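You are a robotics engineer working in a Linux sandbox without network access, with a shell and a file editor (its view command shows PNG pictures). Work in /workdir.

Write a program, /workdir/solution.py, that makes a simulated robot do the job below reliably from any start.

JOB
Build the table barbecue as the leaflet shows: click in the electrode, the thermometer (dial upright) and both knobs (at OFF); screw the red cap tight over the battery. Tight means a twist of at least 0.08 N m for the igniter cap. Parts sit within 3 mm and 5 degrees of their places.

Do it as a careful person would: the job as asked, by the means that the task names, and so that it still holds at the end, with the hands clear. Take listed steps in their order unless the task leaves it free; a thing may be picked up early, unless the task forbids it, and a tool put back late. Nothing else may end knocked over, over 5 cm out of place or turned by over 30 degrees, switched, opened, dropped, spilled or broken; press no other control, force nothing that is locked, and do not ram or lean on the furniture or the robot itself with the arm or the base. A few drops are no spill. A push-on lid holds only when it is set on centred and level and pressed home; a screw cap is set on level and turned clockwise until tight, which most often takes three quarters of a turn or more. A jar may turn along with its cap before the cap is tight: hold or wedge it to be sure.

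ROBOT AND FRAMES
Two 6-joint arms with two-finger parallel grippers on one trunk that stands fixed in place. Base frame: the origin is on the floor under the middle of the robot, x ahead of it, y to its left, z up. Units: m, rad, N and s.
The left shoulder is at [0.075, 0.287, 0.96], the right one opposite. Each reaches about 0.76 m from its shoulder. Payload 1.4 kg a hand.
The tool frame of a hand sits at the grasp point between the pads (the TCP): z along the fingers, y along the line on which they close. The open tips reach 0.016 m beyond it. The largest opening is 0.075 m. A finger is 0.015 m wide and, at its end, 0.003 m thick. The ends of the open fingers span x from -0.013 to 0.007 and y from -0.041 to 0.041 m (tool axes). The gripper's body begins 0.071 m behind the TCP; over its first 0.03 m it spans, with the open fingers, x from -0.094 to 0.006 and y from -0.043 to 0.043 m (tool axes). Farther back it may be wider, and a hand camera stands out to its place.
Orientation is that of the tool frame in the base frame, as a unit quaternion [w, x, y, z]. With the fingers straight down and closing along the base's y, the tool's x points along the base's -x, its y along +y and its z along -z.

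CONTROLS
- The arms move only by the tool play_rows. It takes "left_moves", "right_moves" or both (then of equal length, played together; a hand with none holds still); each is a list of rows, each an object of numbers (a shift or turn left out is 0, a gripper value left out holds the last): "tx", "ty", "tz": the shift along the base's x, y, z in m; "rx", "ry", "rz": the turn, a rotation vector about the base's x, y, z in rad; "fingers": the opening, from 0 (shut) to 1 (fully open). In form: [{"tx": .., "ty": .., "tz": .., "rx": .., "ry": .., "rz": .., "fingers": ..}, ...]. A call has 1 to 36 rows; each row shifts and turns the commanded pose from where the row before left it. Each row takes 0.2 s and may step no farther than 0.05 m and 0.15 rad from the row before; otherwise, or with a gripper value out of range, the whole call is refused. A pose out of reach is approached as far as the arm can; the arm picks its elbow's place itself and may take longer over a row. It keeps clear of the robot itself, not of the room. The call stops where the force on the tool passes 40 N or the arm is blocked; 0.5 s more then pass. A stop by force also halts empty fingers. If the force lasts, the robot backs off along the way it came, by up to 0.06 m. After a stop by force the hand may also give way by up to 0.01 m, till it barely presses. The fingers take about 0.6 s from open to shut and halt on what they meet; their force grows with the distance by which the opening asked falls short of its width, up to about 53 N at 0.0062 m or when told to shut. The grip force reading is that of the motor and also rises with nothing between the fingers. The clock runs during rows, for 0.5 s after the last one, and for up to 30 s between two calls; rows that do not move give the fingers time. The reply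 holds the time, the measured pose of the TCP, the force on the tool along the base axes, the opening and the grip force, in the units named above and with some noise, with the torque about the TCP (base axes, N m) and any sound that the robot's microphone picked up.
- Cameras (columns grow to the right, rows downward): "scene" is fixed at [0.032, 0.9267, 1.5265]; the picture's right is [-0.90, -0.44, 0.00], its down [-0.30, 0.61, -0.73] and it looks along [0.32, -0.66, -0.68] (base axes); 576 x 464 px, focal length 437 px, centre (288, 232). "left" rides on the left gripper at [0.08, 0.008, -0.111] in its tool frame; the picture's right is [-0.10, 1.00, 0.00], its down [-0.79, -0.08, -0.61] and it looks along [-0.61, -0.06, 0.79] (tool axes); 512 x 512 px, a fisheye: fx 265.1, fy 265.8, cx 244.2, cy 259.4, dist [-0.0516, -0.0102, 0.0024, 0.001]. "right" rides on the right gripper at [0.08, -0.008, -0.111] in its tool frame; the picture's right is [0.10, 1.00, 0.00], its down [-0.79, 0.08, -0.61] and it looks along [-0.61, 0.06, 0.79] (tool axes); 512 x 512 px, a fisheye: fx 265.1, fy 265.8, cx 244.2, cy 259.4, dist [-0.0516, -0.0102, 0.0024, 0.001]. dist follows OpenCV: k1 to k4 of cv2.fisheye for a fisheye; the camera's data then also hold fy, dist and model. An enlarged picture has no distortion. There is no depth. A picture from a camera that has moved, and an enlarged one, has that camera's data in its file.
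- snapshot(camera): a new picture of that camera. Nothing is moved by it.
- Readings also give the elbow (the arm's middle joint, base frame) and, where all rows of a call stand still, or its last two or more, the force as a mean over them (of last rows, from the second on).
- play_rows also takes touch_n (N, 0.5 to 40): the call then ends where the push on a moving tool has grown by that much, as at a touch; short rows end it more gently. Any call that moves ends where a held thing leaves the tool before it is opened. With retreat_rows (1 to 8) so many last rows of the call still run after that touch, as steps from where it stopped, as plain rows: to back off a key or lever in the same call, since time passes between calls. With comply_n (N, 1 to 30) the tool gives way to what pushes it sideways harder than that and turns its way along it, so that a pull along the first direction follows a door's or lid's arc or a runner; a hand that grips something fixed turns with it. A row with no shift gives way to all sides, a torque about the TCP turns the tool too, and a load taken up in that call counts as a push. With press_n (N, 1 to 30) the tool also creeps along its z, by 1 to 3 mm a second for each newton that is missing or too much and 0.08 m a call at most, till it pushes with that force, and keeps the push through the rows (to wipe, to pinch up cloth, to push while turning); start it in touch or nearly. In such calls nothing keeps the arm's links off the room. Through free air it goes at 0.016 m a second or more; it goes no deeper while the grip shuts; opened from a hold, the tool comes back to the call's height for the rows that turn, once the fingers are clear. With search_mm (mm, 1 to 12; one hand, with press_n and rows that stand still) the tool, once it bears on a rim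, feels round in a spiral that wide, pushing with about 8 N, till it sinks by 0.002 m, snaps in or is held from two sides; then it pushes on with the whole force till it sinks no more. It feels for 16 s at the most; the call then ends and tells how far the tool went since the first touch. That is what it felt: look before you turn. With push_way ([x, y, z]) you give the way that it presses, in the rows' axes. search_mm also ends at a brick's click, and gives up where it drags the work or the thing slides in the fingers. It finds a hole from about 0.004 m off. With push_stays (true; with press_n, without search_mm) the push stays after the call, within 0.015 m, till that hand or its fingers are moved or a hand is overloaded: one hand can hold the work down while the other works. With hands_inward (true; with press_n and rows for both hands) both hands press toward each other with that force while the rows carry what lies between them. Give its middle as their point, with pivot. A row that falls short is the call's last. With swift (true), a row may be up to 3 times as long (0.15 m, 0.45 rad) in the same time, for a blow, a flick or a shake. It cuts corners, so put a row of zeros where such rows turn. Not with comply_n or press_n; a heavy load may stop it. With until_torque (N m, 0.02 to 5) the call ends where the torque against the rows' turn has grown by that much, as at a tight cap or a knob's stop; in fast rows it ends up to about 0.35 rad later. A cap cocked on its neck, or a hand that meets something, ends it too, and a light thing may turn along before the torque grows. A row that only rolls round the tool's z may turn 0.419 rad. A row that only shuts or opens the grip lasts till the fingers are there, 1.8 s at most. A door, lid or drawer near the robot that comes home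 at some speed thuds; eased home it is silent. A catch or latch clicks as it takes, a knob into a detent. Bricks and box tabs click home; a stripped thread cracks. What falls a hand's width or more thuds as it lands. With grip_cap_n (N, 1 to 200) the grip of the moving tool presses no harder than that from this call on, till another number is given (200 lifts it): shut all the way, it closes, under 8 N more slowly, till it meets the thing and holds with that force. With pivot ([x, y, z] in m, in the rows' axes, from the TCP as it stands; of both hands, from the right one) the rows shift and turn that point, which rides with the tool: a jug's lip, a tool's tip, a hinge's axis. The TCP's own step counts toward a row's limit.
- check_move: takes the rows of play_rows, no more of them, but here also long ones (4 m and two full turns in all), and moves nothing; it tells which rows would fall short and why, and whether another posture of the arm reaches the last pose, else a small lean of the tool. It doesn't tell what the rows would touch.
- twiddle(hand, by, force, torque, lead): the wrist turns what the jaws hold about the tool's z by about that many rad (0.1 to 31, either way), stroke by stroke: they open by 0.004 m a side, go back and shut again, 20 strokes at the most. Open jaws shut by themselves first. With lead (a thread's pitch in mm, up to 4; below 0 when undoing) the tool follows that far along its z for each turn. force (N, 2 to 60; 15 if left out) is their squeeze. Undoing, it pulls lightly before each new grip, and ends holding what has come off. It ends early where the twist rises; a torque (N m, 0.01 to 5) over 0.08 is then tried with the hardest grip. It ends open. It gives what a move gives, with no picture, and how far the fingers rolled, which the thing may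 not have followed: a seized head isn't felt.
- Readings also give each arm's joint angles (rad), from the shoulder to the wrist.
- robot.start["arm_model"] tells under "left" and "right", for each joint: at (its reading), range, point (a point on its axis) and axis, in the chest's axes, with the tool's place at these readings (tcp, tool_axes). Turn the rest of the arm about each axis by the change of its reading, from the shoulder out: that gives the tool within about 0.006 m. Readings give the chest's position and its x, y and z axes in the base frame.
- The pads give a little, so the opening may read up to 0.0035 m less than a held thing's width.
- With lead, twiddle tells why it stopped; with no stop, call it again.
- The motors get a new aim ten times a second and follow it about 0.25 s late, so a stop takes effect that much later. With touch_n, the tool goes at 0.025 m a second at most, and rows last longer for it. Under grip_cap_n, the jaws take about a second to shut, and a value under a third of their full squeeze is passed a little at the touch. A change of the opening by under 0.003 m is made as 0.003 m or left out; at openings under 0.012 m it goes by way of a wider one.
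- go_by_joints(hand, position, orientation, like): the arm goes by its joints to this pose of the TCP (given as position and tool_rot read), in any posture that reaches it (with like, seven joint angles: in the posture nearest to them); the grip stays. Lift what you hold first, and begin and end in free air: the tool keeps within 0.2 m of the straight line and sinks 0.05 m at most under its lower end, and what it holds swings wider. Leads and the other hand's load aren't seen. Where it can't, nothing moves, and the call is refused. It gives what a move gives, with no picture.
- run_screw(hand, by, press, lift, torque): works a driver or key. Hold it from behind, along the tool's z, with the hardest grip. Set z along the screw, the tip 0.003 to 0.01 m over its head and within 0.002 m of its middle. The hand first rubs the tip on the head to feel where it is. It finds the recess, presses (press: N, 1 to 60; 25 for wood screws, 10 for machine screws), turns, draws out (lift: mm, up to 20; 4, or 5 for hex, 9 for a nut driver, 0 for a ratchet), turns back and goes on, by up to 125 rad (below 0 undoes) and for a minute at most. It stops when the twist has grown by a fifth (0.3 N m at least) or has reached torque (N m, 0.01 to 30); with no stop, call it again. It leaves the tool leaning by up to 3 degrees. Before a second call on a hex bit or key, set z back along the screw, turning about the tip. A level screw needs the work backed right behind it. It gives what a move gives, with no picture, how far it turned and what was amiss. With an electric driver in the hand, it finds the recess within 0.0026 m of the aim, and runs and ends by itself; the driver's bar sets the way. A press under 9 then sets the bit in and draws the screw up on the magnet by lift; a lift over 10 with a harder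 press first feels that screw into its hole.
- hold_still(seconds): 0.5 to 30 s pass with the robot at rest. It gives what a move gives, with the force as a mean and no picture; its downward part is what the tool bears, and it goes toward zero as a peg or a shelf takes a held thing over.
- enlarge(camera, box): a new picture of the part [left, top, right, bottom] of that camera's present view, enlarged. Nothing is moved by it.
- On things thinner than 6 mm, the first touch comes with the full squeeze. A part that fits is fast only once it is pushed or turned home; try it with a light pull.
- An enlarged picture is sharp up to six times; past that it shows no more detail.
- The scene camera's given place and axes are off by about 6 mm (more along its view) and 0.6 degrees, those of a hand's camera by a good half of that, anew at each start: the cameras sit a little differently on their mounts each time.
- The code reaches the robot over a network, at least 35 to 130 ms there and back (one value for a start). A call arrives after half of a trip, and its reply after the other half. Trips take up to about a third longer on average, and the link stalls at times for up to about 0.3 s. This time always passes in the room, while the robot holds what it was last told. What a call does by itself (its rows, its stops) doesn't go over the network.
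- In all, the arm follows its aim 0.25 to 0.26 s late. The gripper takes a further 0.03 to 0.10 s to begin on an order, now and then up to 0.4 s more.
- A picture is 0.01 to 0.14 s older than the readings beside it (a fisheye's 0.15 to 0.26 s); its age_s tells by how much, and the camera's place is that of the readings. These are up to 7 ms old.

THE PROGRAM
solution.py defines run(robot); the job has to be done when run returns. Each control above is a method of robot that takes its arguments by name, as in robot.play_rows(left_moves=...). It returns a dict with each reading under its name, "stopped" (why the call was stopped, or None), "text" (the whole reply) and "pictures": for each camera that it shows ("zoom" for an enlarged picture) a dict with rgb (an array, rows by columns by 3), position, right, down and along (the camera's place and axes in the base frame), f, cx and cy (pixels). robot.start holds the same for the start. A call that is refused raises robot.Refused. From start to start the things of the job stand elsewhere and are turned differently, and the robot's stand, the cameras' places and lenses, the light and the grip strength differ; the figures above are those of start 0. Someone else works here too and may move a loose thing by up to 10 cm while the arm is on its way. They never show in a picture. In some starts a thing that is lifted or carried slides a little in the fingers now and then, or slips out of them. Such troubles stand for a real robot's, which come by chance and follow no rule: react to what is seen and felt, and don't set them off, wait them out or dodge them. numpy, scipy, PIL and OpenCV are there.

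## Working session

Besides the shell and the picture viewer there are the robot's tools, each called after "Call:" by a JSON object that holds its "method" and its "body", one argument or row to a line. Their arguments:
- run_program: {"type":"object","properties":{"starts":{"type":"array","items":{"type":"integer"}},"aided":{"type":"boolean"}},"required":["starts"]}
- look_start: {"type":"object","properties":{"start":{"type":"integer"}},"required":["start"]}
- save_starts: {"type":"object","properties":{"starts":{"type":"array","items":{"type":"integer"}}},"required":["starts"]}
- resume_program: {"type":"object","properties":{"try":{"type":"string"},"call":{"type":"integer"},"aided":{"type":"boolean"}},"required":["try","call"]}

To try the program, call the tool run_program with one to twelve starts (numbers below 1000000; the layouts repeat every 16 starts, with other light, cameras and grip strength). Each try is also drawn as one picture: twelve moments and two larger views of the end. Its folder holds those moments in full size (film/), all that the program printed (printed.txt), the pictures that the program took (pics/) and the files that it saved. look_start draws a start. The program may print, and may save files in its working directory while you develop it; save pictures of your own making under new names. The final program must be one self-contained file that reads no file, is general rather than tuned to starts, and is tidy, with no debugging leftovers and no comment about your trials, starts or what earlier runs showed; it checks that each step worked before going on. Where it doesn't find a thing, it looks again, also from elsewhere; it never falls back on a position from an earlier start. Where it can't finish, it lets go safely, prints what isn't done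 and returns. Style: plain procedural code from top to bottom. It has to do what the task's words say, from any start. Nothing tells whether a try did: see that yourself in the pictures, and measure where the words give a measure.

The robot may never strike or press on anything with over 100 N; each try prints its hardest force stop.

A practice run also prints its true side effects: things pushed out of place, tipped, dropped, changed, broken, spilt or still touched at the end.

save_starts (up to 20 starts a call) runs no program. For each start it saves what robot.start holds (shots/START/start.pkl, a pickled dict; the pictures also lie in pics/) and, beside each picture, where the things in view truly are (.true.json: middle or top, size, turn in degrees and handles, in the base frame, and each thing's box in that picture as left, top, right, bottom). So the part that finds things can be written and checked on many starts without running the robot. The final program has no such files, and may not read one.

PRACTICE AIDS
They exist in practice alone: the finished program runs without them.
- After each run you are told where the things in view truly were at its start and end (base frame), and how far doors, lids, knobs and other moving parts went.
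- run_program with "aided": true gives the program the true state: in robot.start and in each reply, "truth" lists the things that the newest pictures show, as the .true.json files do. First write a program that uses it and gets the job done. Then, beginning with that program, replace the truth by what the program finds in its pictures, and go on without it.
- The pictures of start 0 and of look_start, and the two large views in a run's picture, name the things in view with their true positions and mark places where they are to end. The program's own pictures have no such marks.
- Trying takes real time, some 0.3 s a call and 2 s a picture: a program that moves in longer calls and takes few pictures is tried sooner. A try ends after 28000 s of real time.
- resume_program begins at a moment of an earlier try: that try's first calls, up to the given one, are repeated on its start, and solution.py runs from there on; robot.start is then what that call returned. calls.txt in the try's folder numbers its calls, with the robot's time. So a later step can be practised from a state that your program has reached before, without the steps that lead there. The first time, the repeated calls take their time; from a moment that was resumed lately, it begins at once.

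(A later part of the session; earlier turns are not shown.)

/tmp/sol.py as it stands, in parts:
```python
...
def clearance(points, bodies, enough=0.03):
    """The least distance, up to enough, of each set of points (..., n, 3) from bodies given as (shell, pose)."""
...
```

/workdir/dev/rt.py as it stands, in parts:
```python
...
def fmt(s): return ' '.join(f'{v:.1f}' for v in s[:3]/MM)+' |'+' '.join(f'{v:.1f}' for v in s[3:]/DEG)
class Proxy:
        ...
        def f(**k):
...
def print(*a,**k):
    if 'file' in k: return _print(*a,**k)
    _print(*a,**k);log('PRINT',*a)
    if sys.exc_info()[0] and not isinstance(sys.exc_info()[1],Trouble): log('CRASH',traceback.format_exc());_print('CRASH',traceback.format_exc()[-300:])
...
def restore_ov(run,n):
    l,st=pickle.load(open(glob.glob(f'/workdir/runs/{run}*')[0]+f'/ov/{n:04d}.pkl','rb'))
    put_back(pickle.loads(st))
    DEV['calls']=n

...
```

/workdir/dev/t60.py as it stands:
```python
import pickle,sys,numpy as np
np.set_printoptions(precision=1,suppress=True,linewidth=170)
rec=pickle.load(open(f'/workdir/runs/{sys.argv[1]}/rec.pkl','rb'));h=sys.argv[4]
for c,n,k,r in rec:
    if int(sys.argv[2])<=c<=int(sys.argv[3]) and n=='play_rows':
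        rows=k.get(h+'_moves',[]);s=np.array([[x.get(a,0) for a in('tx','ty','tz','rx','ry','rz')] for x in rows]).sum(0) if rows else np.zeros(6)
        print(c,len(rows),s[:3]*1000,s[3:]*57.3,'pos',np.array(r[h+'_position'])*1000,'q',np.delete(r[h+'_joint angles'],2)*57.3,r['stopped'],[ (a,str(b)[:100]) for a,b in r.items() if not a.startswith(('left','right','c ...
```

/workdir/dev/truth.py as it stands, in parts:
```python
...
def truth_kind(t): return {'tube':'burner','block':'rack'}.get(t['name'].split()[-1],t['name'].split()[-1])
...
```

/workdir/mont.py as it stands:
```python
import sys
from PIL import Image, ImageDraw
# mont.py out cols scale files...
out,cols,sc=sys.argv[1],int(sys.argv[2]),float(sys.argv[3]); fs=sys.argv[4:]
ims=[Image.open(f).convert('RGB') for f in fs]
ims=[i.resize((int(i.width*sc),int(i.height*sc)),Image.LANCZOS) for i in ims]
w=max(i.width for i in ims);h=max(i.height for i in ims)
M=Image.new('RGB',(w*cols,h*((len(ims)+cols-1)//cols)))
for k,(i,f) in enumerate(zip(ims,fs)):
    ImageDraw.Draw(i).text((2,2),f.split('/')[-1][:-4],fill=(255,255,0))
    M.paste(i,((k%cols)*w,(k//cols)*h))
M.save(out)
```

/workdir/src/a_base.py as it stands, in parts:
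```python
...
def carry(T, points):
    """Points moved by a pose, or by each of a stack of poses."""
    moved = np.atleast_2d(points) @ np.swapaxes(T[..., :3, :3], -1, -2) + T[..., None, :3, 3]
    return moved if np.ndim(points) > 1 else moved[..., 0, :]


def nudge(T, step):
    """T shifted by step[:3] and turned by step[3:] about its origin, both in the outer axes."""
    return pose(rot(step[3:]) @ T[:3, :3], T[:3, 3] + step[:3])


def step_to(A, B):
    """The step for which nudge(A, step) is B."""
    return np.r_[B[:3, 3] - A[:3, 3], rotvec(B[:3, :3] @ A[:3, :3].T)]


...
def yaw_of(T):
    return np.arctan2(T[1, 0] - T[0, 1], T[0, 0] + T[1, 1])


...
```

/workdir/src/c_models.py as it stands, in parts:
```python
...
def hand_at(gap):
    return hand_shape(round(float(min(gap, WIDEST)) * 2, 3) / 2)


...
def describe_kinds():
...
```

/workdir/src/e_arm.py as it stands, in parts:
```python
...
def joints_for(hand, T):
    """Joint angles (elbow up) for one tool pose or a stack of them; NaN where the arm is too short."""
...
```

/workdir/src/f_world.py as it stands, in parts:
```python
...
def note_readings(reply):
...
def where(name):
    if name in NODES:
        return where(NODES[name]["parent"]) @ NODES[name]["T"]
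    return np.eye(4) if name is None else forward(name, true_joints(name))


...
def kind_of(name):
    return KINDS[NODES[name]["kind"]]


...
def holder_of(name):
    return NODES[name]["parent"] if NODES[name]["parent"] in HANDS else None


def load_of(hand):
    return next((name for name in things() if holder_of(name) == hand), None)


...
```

```bash
cd /workdir && cat dev/rt.py
```

```text
import glob,pickle,time,sys,json,traceback,os
for _f in sorted(glob.glob('/workdir/src/[a-z]_*.py')): exec(compile(open(_f).read(),_f,'exec'))
exec(open('/workdir/dev/truth.py').read())
np.set_printoptions(precision=1,suppress=True,linewidth=170)
DEV=dict(calls=0,t=0,truth={},depth=0,pic=0,t0=time.time(),seat=None)
def log(*a):
    with open('log.txt','a') as f: print(f"{DEV['calls']:4d} {DEV['t']:5.0f}"+' '*DEV['depth'],*a,file=f)
def fmt(s): return ' '.join(f'{v:.1f}' for v in s[:3]/MM)+' |'+' '.join(f'{v:.1f}' for v in s[3:]/DEG)
class Proxy:
    def __init__(s,r): s.r=r;s.start=r.start;s.Refused=r.Refused
    def __getattr__(s,n):
        def f(**k):
            if n=='play_rows' and DEV.get('drop'):
                h,at=DEV['drop'];rows=k.get(h+'_moves')
                if not load_of(h) or 'press_n' in k: DEV['drop']=None
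                elif rows and DEV['t']+.2*len(rows)>at:
                    DEV['drop']=None;i=max(int((at-DEV['t'])/.2),0);rows=[dict(r) for r in (rows+[{}]*3)[:i+3]];rows[i]['fingers']=min((ARMS[h]['gap']+.009)/WIDEST,1)
                    log('INJECT',load_of(h),'held at',middle_of(load_of(h))/MM);f(**{h+'_moves':rows});rep=f(**{h+'_moves':[{'fingers':0},{},{}]});return dict(rep,stopped='the thing left the tool')
            rep=getattr(s.r,n)(**k);DEV['calls']+=1;DEV['t']=rep.get('time_s',DEV['t']);DEV['last']=rep
            if rep.get('truth'): DEV['truth']=rep['truth']
            DEV.setdefault('rec',[]).append((DEV['calls'],n,k,{a:b for a,b in rep.items() if a not in('pictures','truth')}))
            if n not in('snapshot','enlarge'):
                h=k.get('hand') or ('left' if 'left_moves' in k else 'right');ex={a:b for a,b in k.items() if 'moves' not in a}
                odd={a:b for a,b in rep.items() if not a.startswith(('left_','right_','chest','stops so','stopped in','hardest')) and 'joints allow' not in a and a not in('text','pictures','time_s','truth') and b}
                DEV['odd']={a:str(b)[:70] for a,b in odd.items() if a!='stopped'};odd={a:str(b)[:90] for a,b in odd.items()}
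                if not DEV.get('quiet'): log('.',n[:4],h[0],len(k.get(h+'_moves',[])),ex or '',np.array(rep[h+'_position'])*1000,'F',np.round(rep.get(h+'_mean force',rep[h+'_force']),1),'g',rep[h+'_finger_gap'],odd or '')
            return rep
        return f
def traced(name,show=lambda *a,**k:'',after=None):
    g=globals();f=g[name]
    def w(*a,**k):
        log(name.upper(),show(*a,**k));DEV['depth']+=1
        try:
            r=f(*a,**k)
            if after: after(r,*a,**k)
            return r
        except Trouble as e: log('TROUBLE',name,e);raise
        finally: DEV['depth']-=1
    g[name]=w
_picture=picture
def flush_picture():
    l=DEV.pop('lens',None)
    if l is None: return
    os.makedirs('ov',exist_ok=True);C=l['C']
    im=l['rgb'].copy();sc=1.5 if 'dist' in l else 1.0
    im=cv2.resize(im,None,fx=sc,fy=sc,interpolation=cv2.INTER_CUBIC)
    for u,col in l['marks']:
        u=(u*sc).astype(int);im[u[:,1],u[:,0]]=col
    if 'dist' in l: im=im[30:560,40:710]
    cv2.imwrite(f"ov/{l['n']:04d}.png",im[...,::-1])
    pickle.dump(l['state'],open(f"ov/{l['n']:04d}.pkl",'wb'))
def state(): return pickle.dumps(dict(NODES=NODES,LOSSES=LOSSES,LOST=LOST,FALLEN=FALLEN,ARMS={h:{k:(v if k!='lens' else {a:b for a,b in v.items() if a not in('rgb','tones')}) for k,v in a.items()} for h,a in ARMS.items()},BELIEF=BELIEF,RIG={k:v for k,v in RIG.items() if k not in('robot','views')}))
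def picture(hand,around=None):
    flush_picture();l=_picture(hand,around);l['n']=DEV['calls']
    DEV['lens']=dict(l,C=where(hand+' camera'),marks=[],state=(dict(l,truth=DEV['truth']),state()));return l
_sight=sight
def sight(*a,**k):
    DEV['fit']=r=_sight(*a,**k);return r
_observe=observe
def observe(name,lens,*a,**k):
    cam=lens['hand']+' camera';before=inverse(where(cam))@where(name);r=_observe(name,lens,*a,**k);f=DEV['fit'];C=where(cam)
    if r is not None:
        log('see',name,lens.get('n'),'W' if 'dist' in lens else 'Z',r,f"{f['score']:.2f} {f['count']}",fmt(step_to(C@before,where(name))))
        if DEV.get('lens',{}).get('n')==lens.get('n'):
            B=inverse(C);e=edge_points(lens,kind_of(name)['mesh'],B@where(name),[(m,B@S) for m,S in in_the_way(name)],3)
            DEV['lens']['marks'].append((e['pixel'],(255,0,0) if not r else (255,255,0) if name in('firebox',) else (255,0,255)))
    return r
def true_rel(name,host):
    T={}
    for n in(name,host):
        c=[t for t in DEV['truth'] if truth_kind(t)==NODES[n]['kind']]
        if not c: return None
        T[n]=min((truth_pose(t) for t in c),key=lambda A:norm(A[:3,3]-(inverse(where('table'))@where(n))[:3,3]))
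    return inverse(T[host])@T[name]
def tell(name,seat):
    T=true_rel(name,host_of(name))
    log('SEAT',name,'believed',fmt(seat_error(name,seat)),' true','' if T is None else f"{(T[:3,3]-seat[:3,3])/MM} tilt {tilt_of(T)/DEG:.0f} yaw {wrap(yaw_of(T)-yaw_of(seat))/DEG:.0f}")
def save(tag):
    log('friction',*[ARMS[h]['friction']/DEG*10 for h in HANDS]);flush_picture();os.makedirs('st',exist_ok=True);open(f"st/{DEV['calls']}.pkl",'wb').write(state());log('SAVE',tag,f"real {time.time()-DEV['t0']:.0f}")
def put_back(d):
    for k,v in d.items():
        if k=='LOSSES': LOSSES[:]=v
        else:
            if k=='NODES': NODES.clear()
            globals()[k].update(v)
    for h in HANDS:
        if load_of(h) and h+' grip camera' not in NODES: set_grip_camera(load_of(h),h)
def restore(path):
    d=pickle.load(open(path,'rb'))
    RIG['surveyed']=True
    put_back(d)
    for n in things(): NODES[n].setdefault('seat',None);NODES[n].setdefault('astray',False)
    for a in ARMS.values(): a.setdefault('flank',np.zeros(6));a.setdefault('lag',np.zeros(6))
    DEV['calls']=int(os.path.basename(path)[:-4])
traced('travel',lambda h,T,*a,**k:f'{h} {np.round(T[:3,3]*1000)} tilt {180-tilt_of(T)/DEG:.0f}')
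traced('take',lambda n,p:f"{n} {p['hand']} cost {p['cost']:.1f}",lambda r,n,p:r and (log('held',fmt(step_to(inverse(p['tool']),NODES[n]['T']))),save('took '+n)))
traced('set_down',lambda n,h,s:f'{n} {h} {s[:3,3]*1000}',lambda r,n,*a:save('down '+n))
traced('feed_in',lambda n,r:n+f' roll {tilt_of(r)/DEG:.0f}')
traced('make_fast',lambda n,s,r:n,lambda r,n,s,_:(tell(n,s),save('put '+n)))
def REPORT_MARKS(n,l,c,m): log('marks',n,l.get('n'),f'facing {c:.2f} peak {m.max()-np.median(m):.2f} at {wrap(m.argmax()*DEG)/DEG:.0f}')
for _n in('push_aside','set_upright','screw_tight','press_home','find_marks','check_seated','lose','search','back_off','recover','find_firebox_anew','reach_back','find_fallen','plan_fetch','square_up','check_layer'): traced(_n,lambda a,*b,**k:a if isinstance(a,(str,list)) else '')
_print=print
def print(*a,**k):
    if 'file' in k: return _print(*a,**k)
    _print(*a,**k);log('PRINT',*a)
    if sys.exc_info()[0] and not isinstance(sys.exc_info()[1],Trouble): log('CRASH',traceback.format_exc());_print('CRASH',traceback.format_exc()[-300:])
_assemble=assemble
def assemble():
    log('FOUND',*['%s %.0f/%.0f;'%((n,)+truth_error(NODES[n]['kind'],where(n))) for n in things() if n!='stand' and NODES[n]['parent']=='table'],'stand',(where('stand')[:2,3]-ROOM[layout()]-np.array([.0124,.0064]))/MM,'MISSING',missing())
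    for h in HANDS: log(h,ARMS[h]['errors'][:9]/DEG,fmt(step_to(ARMS[h]['mount'],NODES[h+' camera']['T'])))
    pickle.dump(DEV.get('cands'),open('cands.pkl','wb'));save('survey');_assemble()
whole=run
_las=look_at_seat
def look_at_seat(n,s,*a,**k): r=_las(n,s,*a,**k);tell(n,s);return r
traced('let_go',lambda n,*a:n)
def _wrap_aim(name):
    f=globals()[name]
    def w(hand,aim,points,*a,**k):
        old=DEV.get('aim');DEV['aim']=aim;c=DEV['calls'];b=offset_to(hand,aim,points);DEV['depth']+=2
        try: r=f(hand,aim,points,*a,**k)
        finally: DEV['depth']-=2;DEV['aim']=old
        log(name,DEV['calls']-c,'calls',-b/MM,'->',-offset_to(hand,aim,points)/MM,'rot',step_to(aim,where(hand))[3:]/DEG);return r
    globals()[name]=w
_wrap_aim('home_in');_wrap_aim('lower')
_shove=shove
def shove(hand,points,move,wrist=(0,0,0)):
    q0=DEV.get('quiet');DEV['quiet']=True;p=carry(where(hand),points).mean(0);_shove(hand,points,move,wrist);DEV['quiet']=q0;aim=DEV.get('aim')
    log('>',move/MM,*(['w',np.array(wrist)/DEG] if any(wrist) else []),'did',(carry(where(hand),points).mean(0)-p)/MM,*(['at',-offset_to(hand,aim,points)/MM] if aim is not None else []),'F',ARMS[hand]['force'],DEV['odd'] or '')
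def aided_start(robot,s):
    begin_belief(robot.start);enter_truth(all_truth(s),s,2)
    for h in HANDS: log('fingers',h,find_own_fingers(h,dict(ARMS[h]['lens'],hand=h)))
    for i,(h,x,y,turn) in enumerate([('left',-.24,0,0),('left',-.37,-.13,-.4),('left',-.36,.28,0),('left',-.22,-.02,-.9),('right',-.25,-.05,.3),('right',-.36,-.2,0),('right',-.17,-.26,0)]):
        travel(h,view_of(h,carry(where('stand'),np.array([x,y,.03])),turn));l=picture(h)
        observe('firebox',l,1,16 if i in(0,4) else 5)
        for k in('grate','hood','cap','knob','cup','tent'):
            for n in things(k): observe(n,l)
        log('fingers',h,find_own_fingers(h,l))
    for h in HANDS: log(h,ARMS[h]['errors'][:9]/DEG,fmt(step_to(ARMS[h]['mount'],NODES[h+' camera']['T'])))
    save('survey')
def dev_run(robot,job):
    RIG['robot']=Proxy(robot);describe_kinds()
    try: job(RIG['robot'])
    except Exception: log(traceback.format_exc());print(traceback.format_exc()[-60:])
    finally: flush_picture();pickle.dump(DEV.get('rec'),open('rec.pkl','wb'))
def layout(): return int(os.getcwd().split('start')[-1].split('_')[0])%16
def restore_ov(run,n):
    l,st=pickle.load(open(glob.glob(f'/workdir/runs/{run}*')[0]+f'/ov/{n:04d}.pkl','rb'))
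    put_back(pickle.loads(st))
    DEV['calls']=n

def REPORT_FALLEN(n,b,views,pool):
    k=n.split()[0];log('fallen',n,f"m {b['merit']:.2f} r {b['rank']:.2f} pool {len(pool)} at",mid_of(k,b['T'])/MM,f"tilt {tilt_of(b['T'])/DEG:.0f}",'true',[(t['centre'],t.get('tilt')) for t in DEV['truth'] if truth_kind(t)==k])
    os.makedirs('ov',exist_ok=True);ims=[]
    for v in views:
        l=sharpest(n,b['T'],v);e=edge_points(l,KINDS[k]['mesh'],inverse(l['outlook'][0])@b['T'],[],3);im=l['rgb'].copy();u=e['pixel'].astype(int);im[u[:,1],u[:,0]]=(255,0,255);ims.append(cv2.resize(im,(400,400),interpolation=cv2.INTER_AREA))
    cv2.imwrite(f"ov/fallen{DEV['calls']}.png",np.hstack(ims)[...,::-1])
    pickle.dump((n,[[{a:c for a,c in l.items() if a not in('odds','tones')} for l in v] for v in views],[(r,[v is o for v in views].index(True)) for r,o in pool],state(),DEV['truth']),open(f"ov/fallen{DEV['calls']}.pkl",'wb'))
def mid_of(k,T): return carry(T,(KINDS[k]['shell']['low']+KINDS[k]['shell']['high'])/2)
def truth_error(k,T):
    TT=[(truth_kind(t),raised(truth_pose(t),.74)) for t in list(DEV['truth'])+all_truth(layout())]
    if things('firebox') and k!='firebox': T=next(A for a,A in TT if a=='firebox')@inverse(where('firebox'))@T
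    c=[A for a,A in TT if a==k]
    if not c: return np.nan,np.nan
    A=min(c,key=lambda A:norm(mid_of(k,A)-mid_of(k,T)));lie=abs(A[2,2])<.9
    return norm(mid_of(k,A)-mid_of(k,T))/MM,(np.arccos(np.clip(A[:3,2]@T[:3,2],-1,1)) if KINDS[k]['turns']==ROUND else min(norm(step_to(T,B)[3:]) for B in alike(KINDS[k],A)))/DEG
def REPORT(name,lens,r):
    k=name.split()[0]
    try: e,a=truth_error(k,r['T'])
    except Exception: e=a=np.nan
    log('cand',name,lens.get('n'),'Z' if 'box' in lens else 'W',f"m {r['merit']:.2f} s {r['score']:.2f} c {r['colour']:.2f} b {r['bare']:.2f} v {r['shown']:.2f} err {e:.0f} {a:.0f}")
    DEV.setdefault('cands',[]).append(dict(name=name,n=lens.get('n'),zoom='box' in lens,e=e,a=a,**{k:r[k] for k in('merit','score','colour','bare','shown','T','guess')}))
_scan=scan
def scan(h):
    _scan(h);log('stand now',(where('stand')[:2,3]-ROOM[layout()]-np.array([.0124,.0064]))/MM,'missing',len(missing()))

_choose=choose_part;SKIP=[]
def odd_truth():
    for t in DEV['truth']:
        k=truth_kind(t)
        if k in SEATS:
            T=truth_pose(t)
            if not any(truth_kind(u)==k and norm(truth_pose(u)[:3,3]-T[:3,3])<.004 for u in all_truth(layout())) and not any(NODES[n]['seat'] is not None and norm(middle_of(n)[:2]-T[:2,3])<.03 for n in things(k)): log('TRUE',k,T[:3,3]/MM,'tilt %.0f'%(tilt_of(T)/DEG))
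def choose_part(k,s):
    try: return _choose(k,s)
    except Trouble:
        save('notfound');SKIP.append((k,s));raise
_open=open_seats
def open_seats(): return [(k,s) for k,s in _open() if not any(k==a and s is b for a,b in SKIP)]
_survey=survey
def survey(rounds,wanted): _survey(rounds if rounds[0]==0 else rounds[:DEV.get('rounds',1)],wanted)
_scan2=scan
def scan(h):
    _scan2(h)
    if LOST: odd_truth()

_grasp=grasp;DICE=np.random.default_rng(int(time.time()))
def grasp(name,plan):
    r=_grasp(name,plan)
    if r and NODES[name]['origin']!=None and not started_now(name) and DICE.random()<DEV.get('p',{}).get(NODES[name]['kind'],DEV.get('p',{}).get('all',0)) and DEV.get('drops',0)<DEV.get('most',99):
        DEV['drop']=(plan['hand'],DEV['t']+DICE.uniform(1.8,8));DEV['drops']=DEV.get('drops',0)+1
    return r
def started_now(name): return name in STARTED and middle_of(name)[2]>table_height()+.08
_recover=recover
def recover(k,attempt):
    try: _recover(k,attempt)
    finally:
        if attempt>=DEV.get('patience',5):
            log('SKIPPED',k);SKIP.append(open_seats()[0])
```

```bash
cd /workdir && cat dev/t95.py | head -20; python dev/t95.py 053_start83 380 700 thermometer knob rack 2>&1 | head -30; ls runs/053_start83/ov | awk -F. '$1>455 && $1<560 && $2=="png"' | tr '\n' ' '; W=150 ./lg 053_start83 532 562 | cut -c1-150 | head -50; grep -n '"thermometer"' src/c_models.py
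```

```text
# true positions of things as they change, picture by picture
import sys
exec(open('/workdir/dev/rt.py').read())
run=glob.glob(f'/workdir/runs/{sys.argv[1]}*')[0];last={}
for f in sorted(glob.glob(run+'/ov/[0-9]*.pkl')):
    n=int(f[-8:-4])
    if not int(sys.argv[2])<=n<=int(sys.argv[3]): continue
    l,st=pickle.load(open(f,'rb'))
    for k in sys.argv[4:]:
        c=sorted((tuple(t['centre']),t['yaw'],t.get('tilt',0)) for t in l['truth'] if truth_kind(t)==k)
        if c and c!=last.get(k): print(n,k,c);last[k]=c
381 thermometer [((0.428, -0.147, 0.763), 93.0, 6)]
381 knob [((0.363, -0.129, 0.752), -72.0, 0), ((0.376, -0.227, 0.752), 101.0, 0)]
465 rack [((0.464, -0.18, 0.754), -79.0, 0)]
539 thermometer [((0.372, -0.157, 0.758), 87.0, 180)]
539 knob [((0.352, -0.122, 0.752), -71.0, 0), ((0.376, -0.227, 0.752), 101.0, 0)]
552 knob [((0.352, -0.123, 0.752), -71.0, 0), ((0.376, -0.227, 0.752), 101.0, 0)]
559 rack [((0.464, -0.181, 0.754), -80.0, 0)]
0458.png 0459.png 0465.png 0466.png 0468.png 0476.png 0480.png 0482.png 0484.png 0487.png 0503.png 0507.png 0508.png 0511.png 0514.png 0515.png 0518.png 0526.png 0532.png 0534.png 0535.png 0536.png 0537.png 0539.png 0552.png 0553.png 0559.png  532 832 see firebox 532 W False 0.40 215 0.0 0.0 0.0 |0.0 -0.0 -0.0
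 532 832 SET_DOWN tent 2 table [365. 55. 0.]
 532 832 TRAVEL right [349. 50. 789.] tilt 30
 532 832 TROUBLE travel no free way
 532 832 TROUBLE set_down no free way
 532 832 TROUBLE recover no free way
 532 832 PRINT tent: no free way
 532 832 SET_DOWN tent 2 table [365. 55. -0.]
 532 832 TRAVEL right [349. 50. 789.] tilt 30
 532 832 TROUBLE travel no free way
 532 832 TROUBLE set_down no free way
 532 832 PRINT tent: no free way
 532 832 RECOVER tent
 532 832 BACK_OFF right
 533 848 CHECK_LAYER tent
 534 848 see firebox 534 W True 0.65 215 3.7 -0.7 0.8 |-0.0 -0.2 -0.4
 535 848 see tent 1 535 Z True 0.86 70 1.6 -0.3 0.6 |0.0 0.7 -0.3
 535 848 SET_DOWN tent 2 table [365. 55. 0.]
 535 848 TRAVEL right [349. 50. 789.] tilt 30
 535 848 TROUBLE travel no free way
 535 848 TROUBLE set_down no free way
 535 848 PRINT tent: no free way
 535 848 RECOVER tent
 535 848 BACK_OFF right
 535 848 CHECK_LAYER tent
 536 848 see firebox 536 W True 0.66 218 0.2 -0.4 -0.3 |-0.0 0.0 -0.1
 537 848 see tent 1 537 Z True 0.84 60 0.5 -0.2 -0.4 |0.1 0.1 -0.1
 537 848 SET_DOWN tent 2 table [365. 55. 0.]
 537 848 TRAVEL right [349. 50. 789.] tilt 30
 537 848 TROUBLE travel no free way
 537 848 TROUBLE set_down no free way
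 537 848 TROUBLE recover no free way
 537 848 SKIPPED tent
 537 848 PRINT tent: no free way
 537 848 SET_DOWN tent 2 table [365. -70. -0.]
 537 848 TRAVEL right [348. -70. 789.] tilt 30
 539 870 see firebox 539 W False 0.31 286 0.0 -0.0 0.0 |-0.0 0.0 -0.0
 539 870 see firebox 539 W False 0.34 249 0.0 -0.0 0.0 |-0.0 0.0 -0.0
 539 870 see tent 2 539 W True 0.64 141 0.0 -0.2 0.5 |-1.1 2.1 0.5
 540 874 > [-5.5 4.7 -6.] w [-2.3 0. -0.] did [-9.5 5.1 -9.4] at [-3.7 0.1 -3.] F [0.2 -0.1 0.3] 
 541 876 > [3.5 -0.1 2.9] did [3. 1.5 1.8] at [-0.7 1.5 -1.2] F [0.1 0.3 -1.8] 
 541 876 home_in 2 calls [5.8 -5. 6.3] -> [-0.7 1.5 -1.2] rot [-0.9 0.5 -0.]
 543 878 > [0.5 -0.1 -2.] did [0.2 -1.1 -2.7] at [-0.6 -0.9 13.2] F [-1.2 -0.8 1.1] 
 544 880 > [0.4 0.6 -2.] did [1.1 2.1 -2.2] at [0.5 1.1 11.] F [-1. -1. 0.5] 
 545 881 > [-0.3 -0.7 -2.] did [0.2 -0.2 -1.6] at [0.7 1. 9.4] F [-0.5 -0.5 0.3] 
 546 882 > [-0.4 -0.6 -2.] did [0.2 -0.1 -0.1] at [0.9 0.9 9.3] F [-0.5 -0.6 2.9] 
 547 883 > [-0. -0. -2.] did [2.7 2. -0.2] at [3.6 2.8 9.1] F [-3.4 -2.3 8.8] 
 548 884 > [0. 0. 2.1] did [-0.6 0.1 -0.6] at [2.9 2.9 8.5] F [0.9 1.4 -1.1] 
 548 884 lower 6 calls [-0.8 0.2 16.] -> [2.9 2.9 8.5] rot [0.1 0.7 0.5]
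 548 884 LET_GO tent 2
210:           "thermometer": [([((0, 0, 30), 0)], None, 40, 4.8)],
```

```bash
cd /workdir && cat > dev/t97.py <<'E'
# dense sweep of commanded moves against named things: t97 RUN from to name..
import sys
exec(open('/workdir/dev/rt.py').read())
describe_kinds();log=lambda *a:0
run=glob.glob(f'/workdir/runs/{sys.argv[1]}*')[0];a,b=int(sys.argv[2]),int(sys.argv[3]);names=sys.argv[4:]
rec=pickle.load(open(run+'/rec.pkl','rb'));ovs=sorted(int(f[-8:-4]) for f in glob.glob(run+'/ov/[0-9]*.pkl'))
for n in ovs:
    if a<=n<=b:
        l,st=pickle.load(open(f'{run}/ov/{n:04d}.pkl','rb'));print(n,[ (truth_kind(t),t['centre']) for t in l['truth'] if truth_kind(t) in [x.split()[0] for x in names]]) if '-t' in os.environ.get('O','') else 0
for i,(c,name,k,rep) in enumerate(rec):
    if not a<=c<=b or name!='play_rows': continue
    restore_ov(sys.argv[1],max(n for n in ovs if n<c))
    prev=next(r for _,nm,_,r in rec[i-1::-1] if nm=='play_rows');note_readings(prev)
    h='left' if 'left_moves' in k else 'right';rows=k[h+'_moves'];T=where(h);best={}
    for j,r in enumerate(rows):
        s=np.array([r.get(x,0) for x in('tx','ty','tz','rx','ry','rz')])
        for _ in range(6):
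            T=nudge(T,s/6);q=joints_for(h,T)
            bodies=[('hand',(hand_at(ARMS[h]['gap'])['shell'],T))]+([('load',(kind_of(load_of(h))['shell'],T@NODES[load_of(h)]['T']))] if load_of(h) else [])
            for n in names:
                if n not in NODES or holder_of(n): continue
                d=carry(where(n),kind_of(n)['shell']['dots'])
                for bn,B in bodies:
                    v=clearance(d,[B],.06)
                    if v<best.get((n,bn),(.06,))[0]: best[n,bn]=(v,j,T[:3,3]/MM)
    if best: print(c,h,len(rows),'; '.join(f'{n}/{bn} {v/MM:.0f} row {j} at {p.round()}' for (n,bn),(v,j,p) in best.items()))
E
O=-t python dev/t97.py 053_start83 455 545 thermometer "knob 2" rack 2>&1 | cut -c1-260 | tail -70
```

```text
458 [('knob', [0.363, -0.129, 0.752]), ('knob', [0.376, -0.227, 0.752]), ('thermometer', [0.428, -0.147, 0.763])]
459 [('knob', [0.363, -0.129, 0.752]), ('knob', [0.376, -0.227, 0.752]), ('thermometer', [0.428, -0.147, 0.763])]
465 [('knob', [0.363, -0.129, 0.752]), ('knob', [0.376, -0.227, 0.752]), ('thermometer', [0.428, -0.147, 0.763]), ('rack', [0.464, -0.18, 0.754])]
466 [('knob', [0.363, -0.129, 0.752]), ('knob', [0.376, -0.227, 0.752]), ('thermometer', [0.428, -0.147, 0.763]), ('rack', [0.464, -0.18, 0.754])]
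468 [('knob', [0.363, -0.129, 0.752]), ('knob', [0.376, -0.227, 0.752]), ('thermometer', [0.428, -0.147, 0.763]), ('rack', [0.464, -0.18, 0.754])]
476 [('knob', [0.363, -0.129, 0.752]), ('knob', [0.376, -0.227, 0.752]), ('thermometer', [0.428, -0.147, 0.763]), ('rack', [0.464, -0.18, 0.754])]
480 [('knob', [0.363, -0.129, 0.752]), ('knob', [0.376, -0.227, 0.752]), ('thermometer', [0.428, -0.147, 0.763])]
482 [('knob', [0.363, -0.129, 0.752]), ('knob', [0.376, -0.227, 0.752]), ('thermometer', [0.428, -0.147, 0.763])]
484 [('knob', [0.363, -0.129, 0.752]), ('knob', [0.376, -0.227, 0.752]), ('thermometer', [0.428, -0.147, 0.763])]
487 [('knob', [0.363, -0.129, 0.752]), ('knob', [0.376, -0.227, 0.752]), ('thermometer', [0.428, -0.147, 0.763])]
503 [('knob', [0.363, -0.129, 0.752]), ('knob', [0.376, -0.227, 0.752]), ('thermometer', [0.428, -0.147, 0.763])]
507 [('knob', [0.363, -0.129, 0.752]), ('knob', [0.376, -0.227, 0.752]), ('thermometer', [0.428, -0.147, 0.763])]
508 [('knob', [0.363, -0.129, 0.752]), ('knob', [0.376, -0.227, 0.752]), ('thermometer', [0.428, -0.147, 0.763])]
511 [('knob', [0.363, -0.129, 0.752]), ('knob', [0.376, -0.227, 0.752]), ('thermometer', [0.428, -0.147, 0.763])]
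514 [('knob', [0.363, -0.129, 0.752]), ('knob', [0.376, -0.227, 0.752]), ('thermometer', [0.428, -0.147, 0.763])]
515 [('knob', [0.363, -0.129, 0.752]), ('knob', [0.376, -0.227, 0.752]), ('thermometer', [0.428, -0.147, 0.763])]
518 [('knob', [0.363, -0.129, 0.752]), ('knob', [0.376, -0.227, 0.752]), ('thermometer', [0.428, -0.147, 0.763])]
526 [('knob', [0.363, -0.129, 0.752]), ('knob', [0.376, -0.227, 0.752]), ('thermometer', [0.428, -0.147, 0.763])]
532 [('knob', [0.363, -0.129, 0.752]), ('knob', [0.376, -0.227, 0.752]), ('thermometer', [0.428, -0.147, 0.763])]
534 [('knob', [0.363, -0.129, 0.752]), ('knob', [0.376, -0.227, 0.752]), ('thermometer', [0.428, -0.147, 0.763])]
535 [('knob', [0.363, -0.129, 0.752]), ('knob', [0.376, -0.227, 0.752]), ('thermometer', [0.428, -0.147, 0.763])]
536 [('knob', [0.363, -0.129, 0.752]), ('knob', [0.376, -0.227, 0.752]), ('thermometer', [0.428, -0.147, 0.763])]
537 [('knob', [0.363, -0.129, 0.752]), ('knob', [0.376, -0.227, 0.752]), ('thermometer', [0.428, -0.147, 0.763])]
539 [('knob', [0.352, -0.122, 0.752]), ('knob', [0.376, -0.227, 0.752]), ('thermometer', [0.372, -0.157, 0.758])]
461 right 19 thermometer/hand 58 row 6 at [ 418. -176.  867.]
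513 right 13 thermometer/hand 25 row 9 at [ 600. -130.  780.]; rack/hand 34 row 9 at [ 601. -132.  779.]
516 right 3 thermometer/hand 33 row 0 at [ 603. -146.  790.]; rack/hand 45 row 0 at [ 603. -146.  790.]
517 right 6 thermometer/hand 17 row 3 at [ 599. -145.  764.]; rack/hand 29 row 3 at [ 599. -145.  764.]
519 right 3 thermometer/hand 20 row 0 at [ 600. -146.  770.]; rack/hand 31 row 0 at [ 599. -148.  770.]
520 right 3 thermometer/hand 18 row 0 at [ 600. -147.  764.]; rack/hand 28 row 0 at [ 600. -147.  764.]
521 right 3 thermometer/hand 16 row 0 at [ 601. -147.  760.]; rack/hand 26 row 0 at [ 601. -147.  760.]
522 right 3 thermometer/hand 15 row 0 at [ 601. -147.  759.]; rack/hand 25 row 0 at [ 602. -146.  762.]
523 right 2 thermometer/hand 15 row 0 at [ 601. -147.  757.]; rack/hand 26 row 0 at [ 601. -147.  757.]
524 right 5 thermometer/hand 16 row 0 at [ 602. -147.  759.]; rack/hand 26 row 0 at [ 602. -147.  759.]
525 right 4 thermometer/hand 26 row 0 at [ 599. -147.  776.]; rack/hand 37 row 0 at [ 599. -147.  776.]
527 right 4 thermometer/hand 33 row 0 at [ 603. -146.  789.]; rack/hand 43 row 0 at [ 603. -146.  789.]; rack/load 59 row 3 at [ 602. -146.  808.]
528 right 4 thermometer/hand 47 row 0 at [ 603. -145.  807.]; rack/hand 58 row 0 at [ 603. -145.  807.]; rack/load 59 row 3 at [ 603. -145.  826.]
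538 right 15 thermometer/load 20 row 11 at [357. -80. 790.]; rack/load 11 row 11 at [357. -80. 790.]; rack/hand 36 row 8 at [441. -66. 820.]; knob 2/load 8 row 11 at [357. -80. 790.]; thermometer/hand 34 row 10 at [393. -71. 802.]; knob 2/hand 11 row 11 at [35
540 right 3 thermometer/hand 50 row 0 at [349. -73. 788.]; thermometer/load 26 row 0 at [352. -74. 793.]; knob 2/hand 14 row 0 at [352. -74. 793.]; knob 2/load 12 row 0 at [352. -74. 793.]; rack/load 17 row 0 at [352. -74. 793.]
541 right 3 thermometer/hand 53 row 0 at [348. -70. 789.]; thermometer/load 31 row 0 at [347. -70. 788.]; knob 2/hand 17 row 0 at [345. -70. 786.]; knob 2/load 16 row 0 at [345. -70. 786.]; rack/load 22 row 0 at [350. -69. 791.]
542 right 6 thermometer/hand 45 row 3 at [345. -70. 762.]; thermometer/load 32 row 3 at [345. -70. 762.]; knob 2/hand 11 row 3 at [345. -70. 762.]; knob 2/load 16 row 3 at [345. -70. 762.]; rack/load 23 row 0 at [348. -69. 787.]
543 right 3 thermometer/hand 44 row 0 at [348. -71. 765.]; thermometer/load 30 row 0 at [348. -71. 766.]; knob 2/hand 11 row 0 at [348. -71. 765.]; knob 2/load 15 row 0 at [348. -71. 766.]; rack/load 22 row 0 at [348. -71. 765.]; rack/hand 59 row 0 at [348. -7
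544 right 3 thermometer/hand 43 row 0 at [348. -71. 762.]; thermometer/load 29 row 0 at [348. -72. 763.]; knob 2/hand 10 row 0 at [348. -72. 763.]; knob 2/load 14 row 0 at [348. -72. 763.]; rack/hand 59 row 0 at [348. -71. 762.]; rack/load 21 row 0 at [348. -7
545 right 3 thermometer/hand 44 row 0 at [348. -70. 760.]; thermometer/load 31 row 0 at [348. -70. 760.]; knob 2/hand 11 row 0 at [348. -70. 760.]; knob 2/load 16 row 0 at [348. -70. 760.]; rack/hand 58 row 0 at [348. -70. 760.]; rack/load 23 row 0 at [348. -7
```

```bash
cd /workdir && python dev/t95.py 053_start83 380 660 firebox | head; python dev/t97.py 053_start83 533 538 firebox thermometer | cut -c1-300; python dev/t60.py 053_start83 538 538 right | cut -c1-200 | head -30; python mont.py v/a.png 2 1 runs/053_start83/ov/0536.png runs/053_start83/ov/0539.png
```

```text
381 firebox [((0.529, 0.202, 0.799), -89.0, 0)]
586 firebox [((0.556, 0.277, 0.799), -99.0, 0)]
658 firebox [((0.582, 0.287, 0.799), -92.0, 0)]
538 right 15 thermometer/load 20 row 11 at [357. -80. 790.]; thermometer/hand 34 row 10 at [393. -71. 802.]
538 15 [-245.5   63.7 -117.5] [-3.6  0.8 -9.6] pos [360.  -90.2 784.2] q [ 39.4  26.3 121.1  13.6 108.9  38.2] None []
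```

View /workdir/v/a.png

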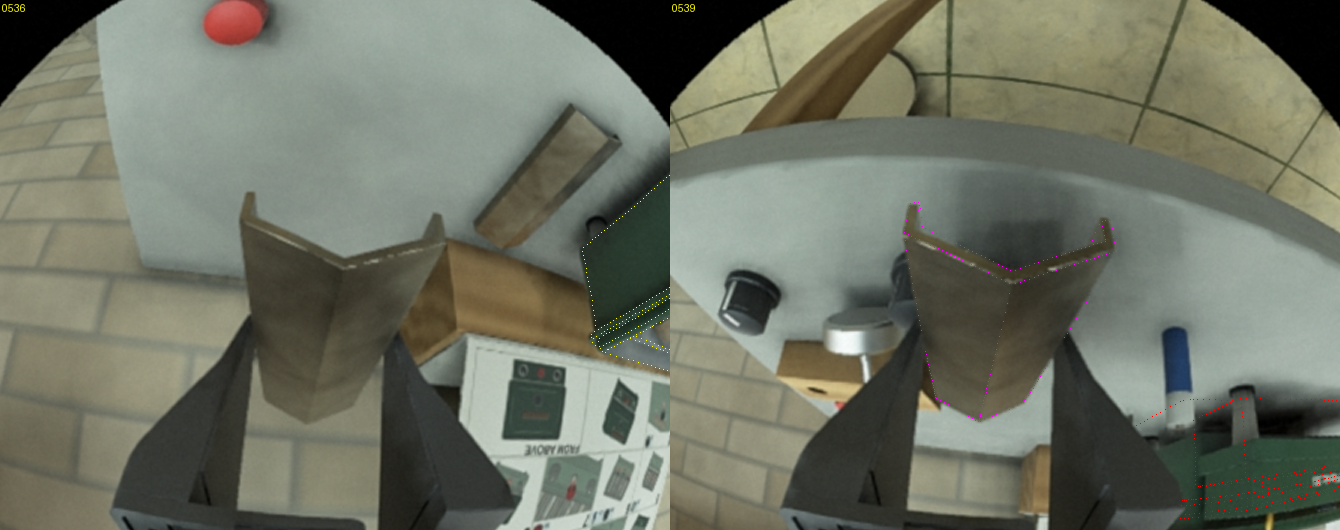

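```bash
cd /workdir && W=150 ./lg 053_start83 548 562 | head -24; python dev/t95.py 053_start83 500 560 tent | tail -3; python mont.py v/a.png 2 1 runs/053_start83/ov/0534.png runs/053_start83/ov/0552.png; python - <<'E'
exec(open('/workdir/dev/rt.py').read())
describe_kinds()
for n in (511,526,534,539,552,559):
    restore_ov('053_start83',n);print(n,'fb',where('firebox')[:3,3]/MM,yaw_of(where('firebox'))/DEG,'table',fmt(step_to(np.eye(4),where('table'))),'tent2',where('tent 2')[:3,3]/MM if 'tent 2' in NODES else '', 'th',where('thermometer')[:3,3]/MM if 'thermometer' in NODES else '',ARMS['right']['errors'][:6]/DEG)
E
```

```text
 548 884 > [0. 0. 2.1] did [-0.6 0.1 -0.6] at [2.9 2.9 8.5] F [0.9 1.4 -1.1] 
 548 884 lower 6 calls [-0.8 0.2 16.] -> [2.9 2.9 8.5] rot [0.1 0.7 0.5]
 548 884 LET_GO tent 2
 552 889 see firebox 552 W True 0.57 268 -2.0 2.1 0.4 |0.1 0.0 0.3
 552 889 see tent 2 552 W True 0.74 159 0.4 -0.5 -0.2 |0.0 0.1 -0.0
 553 889 see tent 2 553 Z True 0.75 187 0.5 0.1 0.1 |-0.0 0.1 0.0
 553 889 see knob 1 552 W True 0.76 156 -0.7 -0.2 -0.4 |0.0 0.0 -0.4
 553 889 see thermometer 552 W True 0.46 143 -7.4 -5.3 3.0 |-1.6 17.9 -0.5
 553 889 see battery 552 W True 0.68 117 -0.8 1.1 0.3 |-0.0 0.0 0.8
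 553 889 see knob 2 552 W True 0.70 228 -9.9 6.2 -0.7 |-0.0 -0.1 0.4
 553 889 see rack 552 W True 0.56 127 -4.0 -1.4 1.3 |0.3 0.4 1.3
 553 889 friction [0.6 4. 1.1 5. 4.2 3.3] [1.3 2.7 0.5 5. 4.2 4.3]
 553 889 SAVE down tent 2 real 738
 553 889 TAKE tent 2 left cost 2.5
 553 889 TRAVEL left [372. -63. 788.] tilt 20
 553 889 TRAVEL right [230. -490. 890.] tilt 0
 559 902 see firebox 559 W True 0.56 230 -1.4 -1.1 -2.4 |-0.3 0.3 0.0
 559 902 see tent 2 559 W True 0.70 173 1.4 -0.6 0.8 |-0.1 -0.1 0.1
 560 902 see tent 2 560 Z True 0.67 171 0.5 0.0 0.1 |0.0 -0.0 0.0
 560 902 see knob 1 559 W True 0.70 158 -0.1 -0.1 0.1 |-0.0 0.0 -0.3
 560 902 see thermometer 559 W False 0.16 81 -0.0 0.0 0.0 |-0.0 -0.0 0.0
 561 902 see thermometer 561 Z False 0.09 205 -0.0 0.0 0.0 |-0.0 -0.0 0.0
 561 902 LOSE thermometer
 561 902 see battery 559 W True 0.63 141 0.4 0.4 0.4 |0.0 0.0 -0.5
536 tent [((0.56, 0.202, 0.823), -89.0, 0), ((0.606, 0.016, 0.751), -88.0, 0), ((0.611, -0.144, 0.9), -82.0, 4)]
539 tent [((0.361, -0.087, 0.777), -91.0, 4), ((0.56, 0.202, 0.823), -89.0, 0), ((0.606, 0.016, 0.751), -88.0, 0)]
552 tent [((0.371, -0.07, 0.751), -89.0, 0), ((0.56, 0.202, 0.823), -89.0, 0), ((0.606, 0.016, 0.751), -88.0, 0)]
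511 fb [560.1 205.8 740.4] -89.11196025446385 table 0.0 0.0 740.0 |0.0 0.0 0.0 tent2 [ 616.6 -143.5  739.5] th [ 429.1 -146.6  745.8] [-0.1  1.4 -0.6 -7.2  1.2 -2.6]
526 fb [560.1 205.8 740.4] -89.12161313710432 table 0.0 0.0 740.0 |0.0 0.0 0.0 tent2 [ 619.1 -143.3  768.5] th [ 429.1 -146.6  745.8] [-0.2  1.5 -0.7 -7.2  1.1 -2.6]
534 fb [560.1 205.8 740.4] -89.12167169527004 table 0.0 0.0 740.0 |0.0 0.0 0.0 tent2 [ 620.4 -142.7  890. ] th [ 429.1 -146.6  745.8] [-0.2  1.5 -0.7 -7.2  1.1 -2.6]
539 fb [560.1 205.8 740.3] -89.11978585186512 table 0.0 0.0 739.9 |0.0 0.0 0.0 tent2 [370.7 -74.8 775.8] th [ 429.  -146.6  745.7] [-0.1  1.5 -0.7 -7.2  1.1 -2.6]
552 fb [560.1 205.8 740.3] -89.11975195327366 table 0.0 0.0 739.9 |0.0 0.0 0.0 tent2 [367.9 -67.1 739.9] th [ 429.  -146.6  745.7] [-0.1  1.5 -0.7 -7.2  1.1 -2.6]
559 fb [559.9 205.8 740.5] -89.17550071270189 table 0.0 0.0 740.2 |0.0 0.0 0.0 tent2 [369.8 -68.2 740.1] th [ 421.3 -152.6  748.8] [-0.2  1.5 -0.7 -7.2  1.2 -2.6]
```

View /workdir/v/a.png

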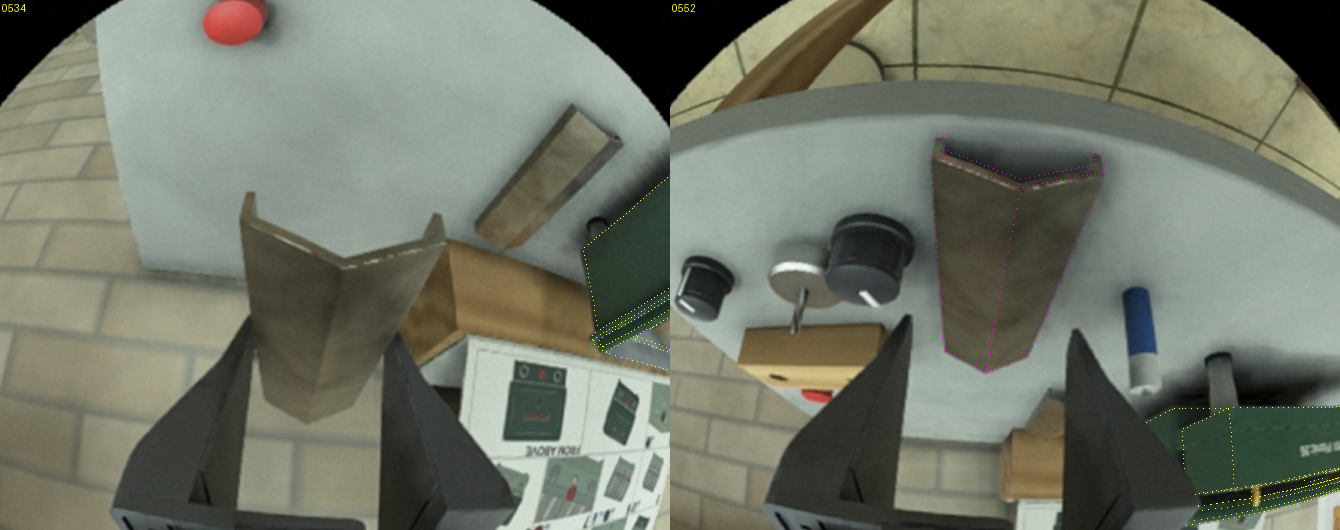

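```bash
cd /workdir && python - <<'E'
exec(open('/workdir/dev/rt.py').read())
describe_kinds()
run='/workdir/runs/053_start83'
rec=pickle.load(open(run+'/rec.pkl','rb'))
for c,n,k,r in rec:
    if c in(533,538,540,541):
        print(c,r['time_s'],r['right_position'],r['right_joint angles'],r['right_force'],r.get('right_mean force'),r['stopped'],{a:b for a,b in r.items() if not a.startswith(('left_','right_','chest')) and a!='text'})
        if c==538:
            print(r['text'][:900])
            for row in k['right_moves']: print('  ',np.array([row.get(x,0) for x in('tx','ty','tz')])*1000,np.array([row.get(x,0) for x in('rx','ry','rz')])/DEG)
for n in(536,539,552):
    l,st=pickle.load(open(f'{run}/ov/{n:04d}.pkl','rb'));print(n,{a:(b if np.size(b)<5 else '') for a,b in l.items() if a not in('truth','rgb','tones','odds')})
E
sed -n '/^def picture/,/^def /p' src/*.py | head -30; grep -n "53[6-9]\|540" runs/053_start83/calls.txt | cut -c1-200 | head; ls runs/053_start83/pics | grep -c .; ls runs/053_start83/pics | grep "53[6-9]"
```

```text
533 848.3 [0.606, -0.1494, 0.8995] [0.269, 1.054, 0.0, 0.583, 1.042, 1.611, 0.147] [0.8, 0.3, -1.5] None None {'stopped': None, 'time_s': 848.3, "right joints allow a turn about the tool's z of": [1.92, -2.269]}
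538 869.9 [0.36, -0.0902, 0.7842] [0.688, 0.459, 0.0, 2.114, 0.237, 1.901, 0.667] [-1.3, -1.7, 0.3] [0.84, -1.27, 4.88] None {'stopped': None, 'time_s': 869.9, "right joints allow a turn about the tool's z of": [1.396, -2.793]}
time_s: 869.9
left_position: [0.2279, 0.4703, 0.9712]
left_tool_rot: [-0.016, -0.403, 0.915, -0.026]
left_force: [0.2, -0.6, 0.6]
left_mean force: [0.11, 0.23, 0.19]
left_wrist_torque: [0.01, 0.0, 0.01]
left_finger_gap: 0.0574
left_gripper_force: 0.0
left_joint angles: [-0.819, 0.089, 0.0, 1.778, 1.325, 1.536, 0.01]
left_elbow: [0.0901, 0.332, 1.2232]
right_position: [0.36, -0.0902, 0.7842]
right_tool_rot: [0.228, 0.017, 0.973, -0.024]
right_force: [-1.3, -1.7, 0.3]
right_mean force: [0.84, -1.27, 4.88]
right_wrist_torque: [-0.03, -0.01, 0.0]
right_finger_gap: 0.0496
right_gripper_force: 21.9
right_joint angles: [0.688, 0.459, 0.0, 2.114, 0.237, 1.901, 0.667]
right_elbow: [0.166, -0.2128, 1.1969]
right joints allow a turn about the tool's z of: [1.396, -2.793]
chest position: [0.0, 0.0001, 0.96]
chest axes: [[1.0, 0.0, 0.0], [0.0, 1.0, 0.0], [0.0, 0.0, 1.0]]
   [-11.4  20.6 -11.4] [-0.3 -0.3 -2. ]
   [-16.4  15.3 -11.2] [-0.2  0.5 -0.9]
   [-19.   13.3 -11.6] [-0.3  0.4 -0.9]
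   [-21.5  11.  -11.8] [-0.3  0.3 -0.8]
   [-20.1   7.4 -10.1] [-0.3  0.2 -0.7]
   [-21.6   5.5 -10.1] [-0.3  0.1 -0.7]
   [-22.8   3.4 -10. ] [-0.3  0.1 -0.7]
   [-23.9   1.2  -9.8] [-0.3 -0.  -0.7]
   [-24.7  -1.1  -9.5] [-0.3 -0.1 -0.7]
   [-21.1  -2.7  -7.6] [-0.3 -0.1 -0.5]
   [-21.4  -4.3  -7.4] [-0.3 -0.2 -0.5]
   [-21.6  -5.9  -7. ] [-0.3 -0.2 -0.5]
   [0 0 0] [0. 0. 0.]
   [0 0 0] [0. 0. 0.]
   [0 0 0] [0. 0. 0.]
540 874.3 [0.3515, -0.0866, 0.7753] [0.707, 0.478, 0.0, 2.126, 0.222, 1.895, 0.672] [-0.4, 0.2, 0.4] [0.16, -0.1, 0.33] None {'stopped': None, 'time_s': 874.3, "right joints allow a turn about the tool's z of": [1.396, -2.793]}
541 875.5 [0.3555, -0.0856, 0.7777] [0.702, 0.476, 0.0, 2.119, 0.22, 1.894, 0.672] [1.0, 0.1, -2.1] [0.09, 0.27, -1.82] None {'stopped': None, 'time_s': 875.5, "right joints allow a turn about the tool's z of": [1.396, -2.793]}
536 {'position': array([ 0.5, -0.2,  1. ]), 'right': array([-0.2,  1. , -0. ]), 'down': array([0.4, 0.1, 0.9]), 'along': array([ 0.9,  0.2, -0.4]), 'f': 265.1, 'cx': 244.2, 'cy': 259.4, 'fy': 265.8, 'dist': array([-0.1, -0. ,  0. ,  0. ]), 'model': 'fisheye', 'age_s': 0.215, 'hand': 'right', 'q': '', 'gap': 0.0494, 'n': 536}
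539 {'position': array([ 0.2, -0.1,  0.8]), 'right': array([-0. ,  1. , -0.1]), 'down': array([0.4, 0.1, 0.9]), 'along': array([ 0.9,  0. , -0.4]), 'f': 265.1, 'cx': 244.2, 'cy': 259.4, 'fy': 265.8, 'dist': array([-0.1, -0. ,  0. ,  0. ]), 'model': 'fisheye', 'age_s': 0.237, 'hand': 'right', 'q': '', 'gap': 0.0496, 'n': 539}
552 {'position': array([ 0.2, -0.1,  0.8]), 'right': array([-0.1,  1. , -0.1]), 'down': array([0.4, 0.1, 0.9]), 'along': array([ 0.9,  0. , -0.5]), 'f': 265.1, 'cx': 244.2, 'cy': 259.4, 'fy': 265.8, 'dist': array([-0.1, -0. ,  0. ,  0. ]), 'model': 'fisheye', 'age_s': 0.231, 'hand': 'right', 'q': '', 'gap': 0.0596, 'n': 552}
def picture_tones(lens):
    if "tones" not in lens:
        lens["tones"] = tones(cv2.GaussianBlur(lens["rgb"].astype(np.float32), (0, 0), 0.7))
    return lens["tones"]


def slope_field(lens, blur, mask=1):
def picture(hand, around=None):
    """A new picture of a hand's camera, enlarged about these points if any are given."""
    camera = hand + " camera"
    pixels = project(ARMS[hand]["lens"], carry(inverse(where(camera)), around if around is not None else np.zeros((1, 3))))
    middle, half = (pixels.max(0) + pixels.min(0)) / 2, max(np.ptp(pixels, axis=0).max() / 2 + 10, 45)
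    if around is None or half > 150:
        lens = RIG["robot"].snapshot(camera=hand)["pictures"][hand]
    else:
        box = np.r_[np.clip(middle - half, 0, 472), np.clip(middle + half, 40, 512)]
        lens = RIG["robot"].enlarge(camera=hand, box=[int(v) for v in box])["pictures"]["zoom"] | {"box": box}
    return dict(lens, hand=hand, q=ARMS[hand]["q"], gap=ARMS[hand]["gap"])


def in_the_way(*apart):
362:362 538.7 s play_rows
363:363 538.7 s snapshot
536:536 856.1 s snapshot
537:537 856.4 s enlarge
538:538 869.9 s play_rows
539:539 870.0 s snapshot
540:540 874.3 s play_rows
973:973 1536.7 s play_rows
974:974 1537.9 s play_rows
975:975 1539.0 s play_rows
812
1537_left.json
1537_left.png
```

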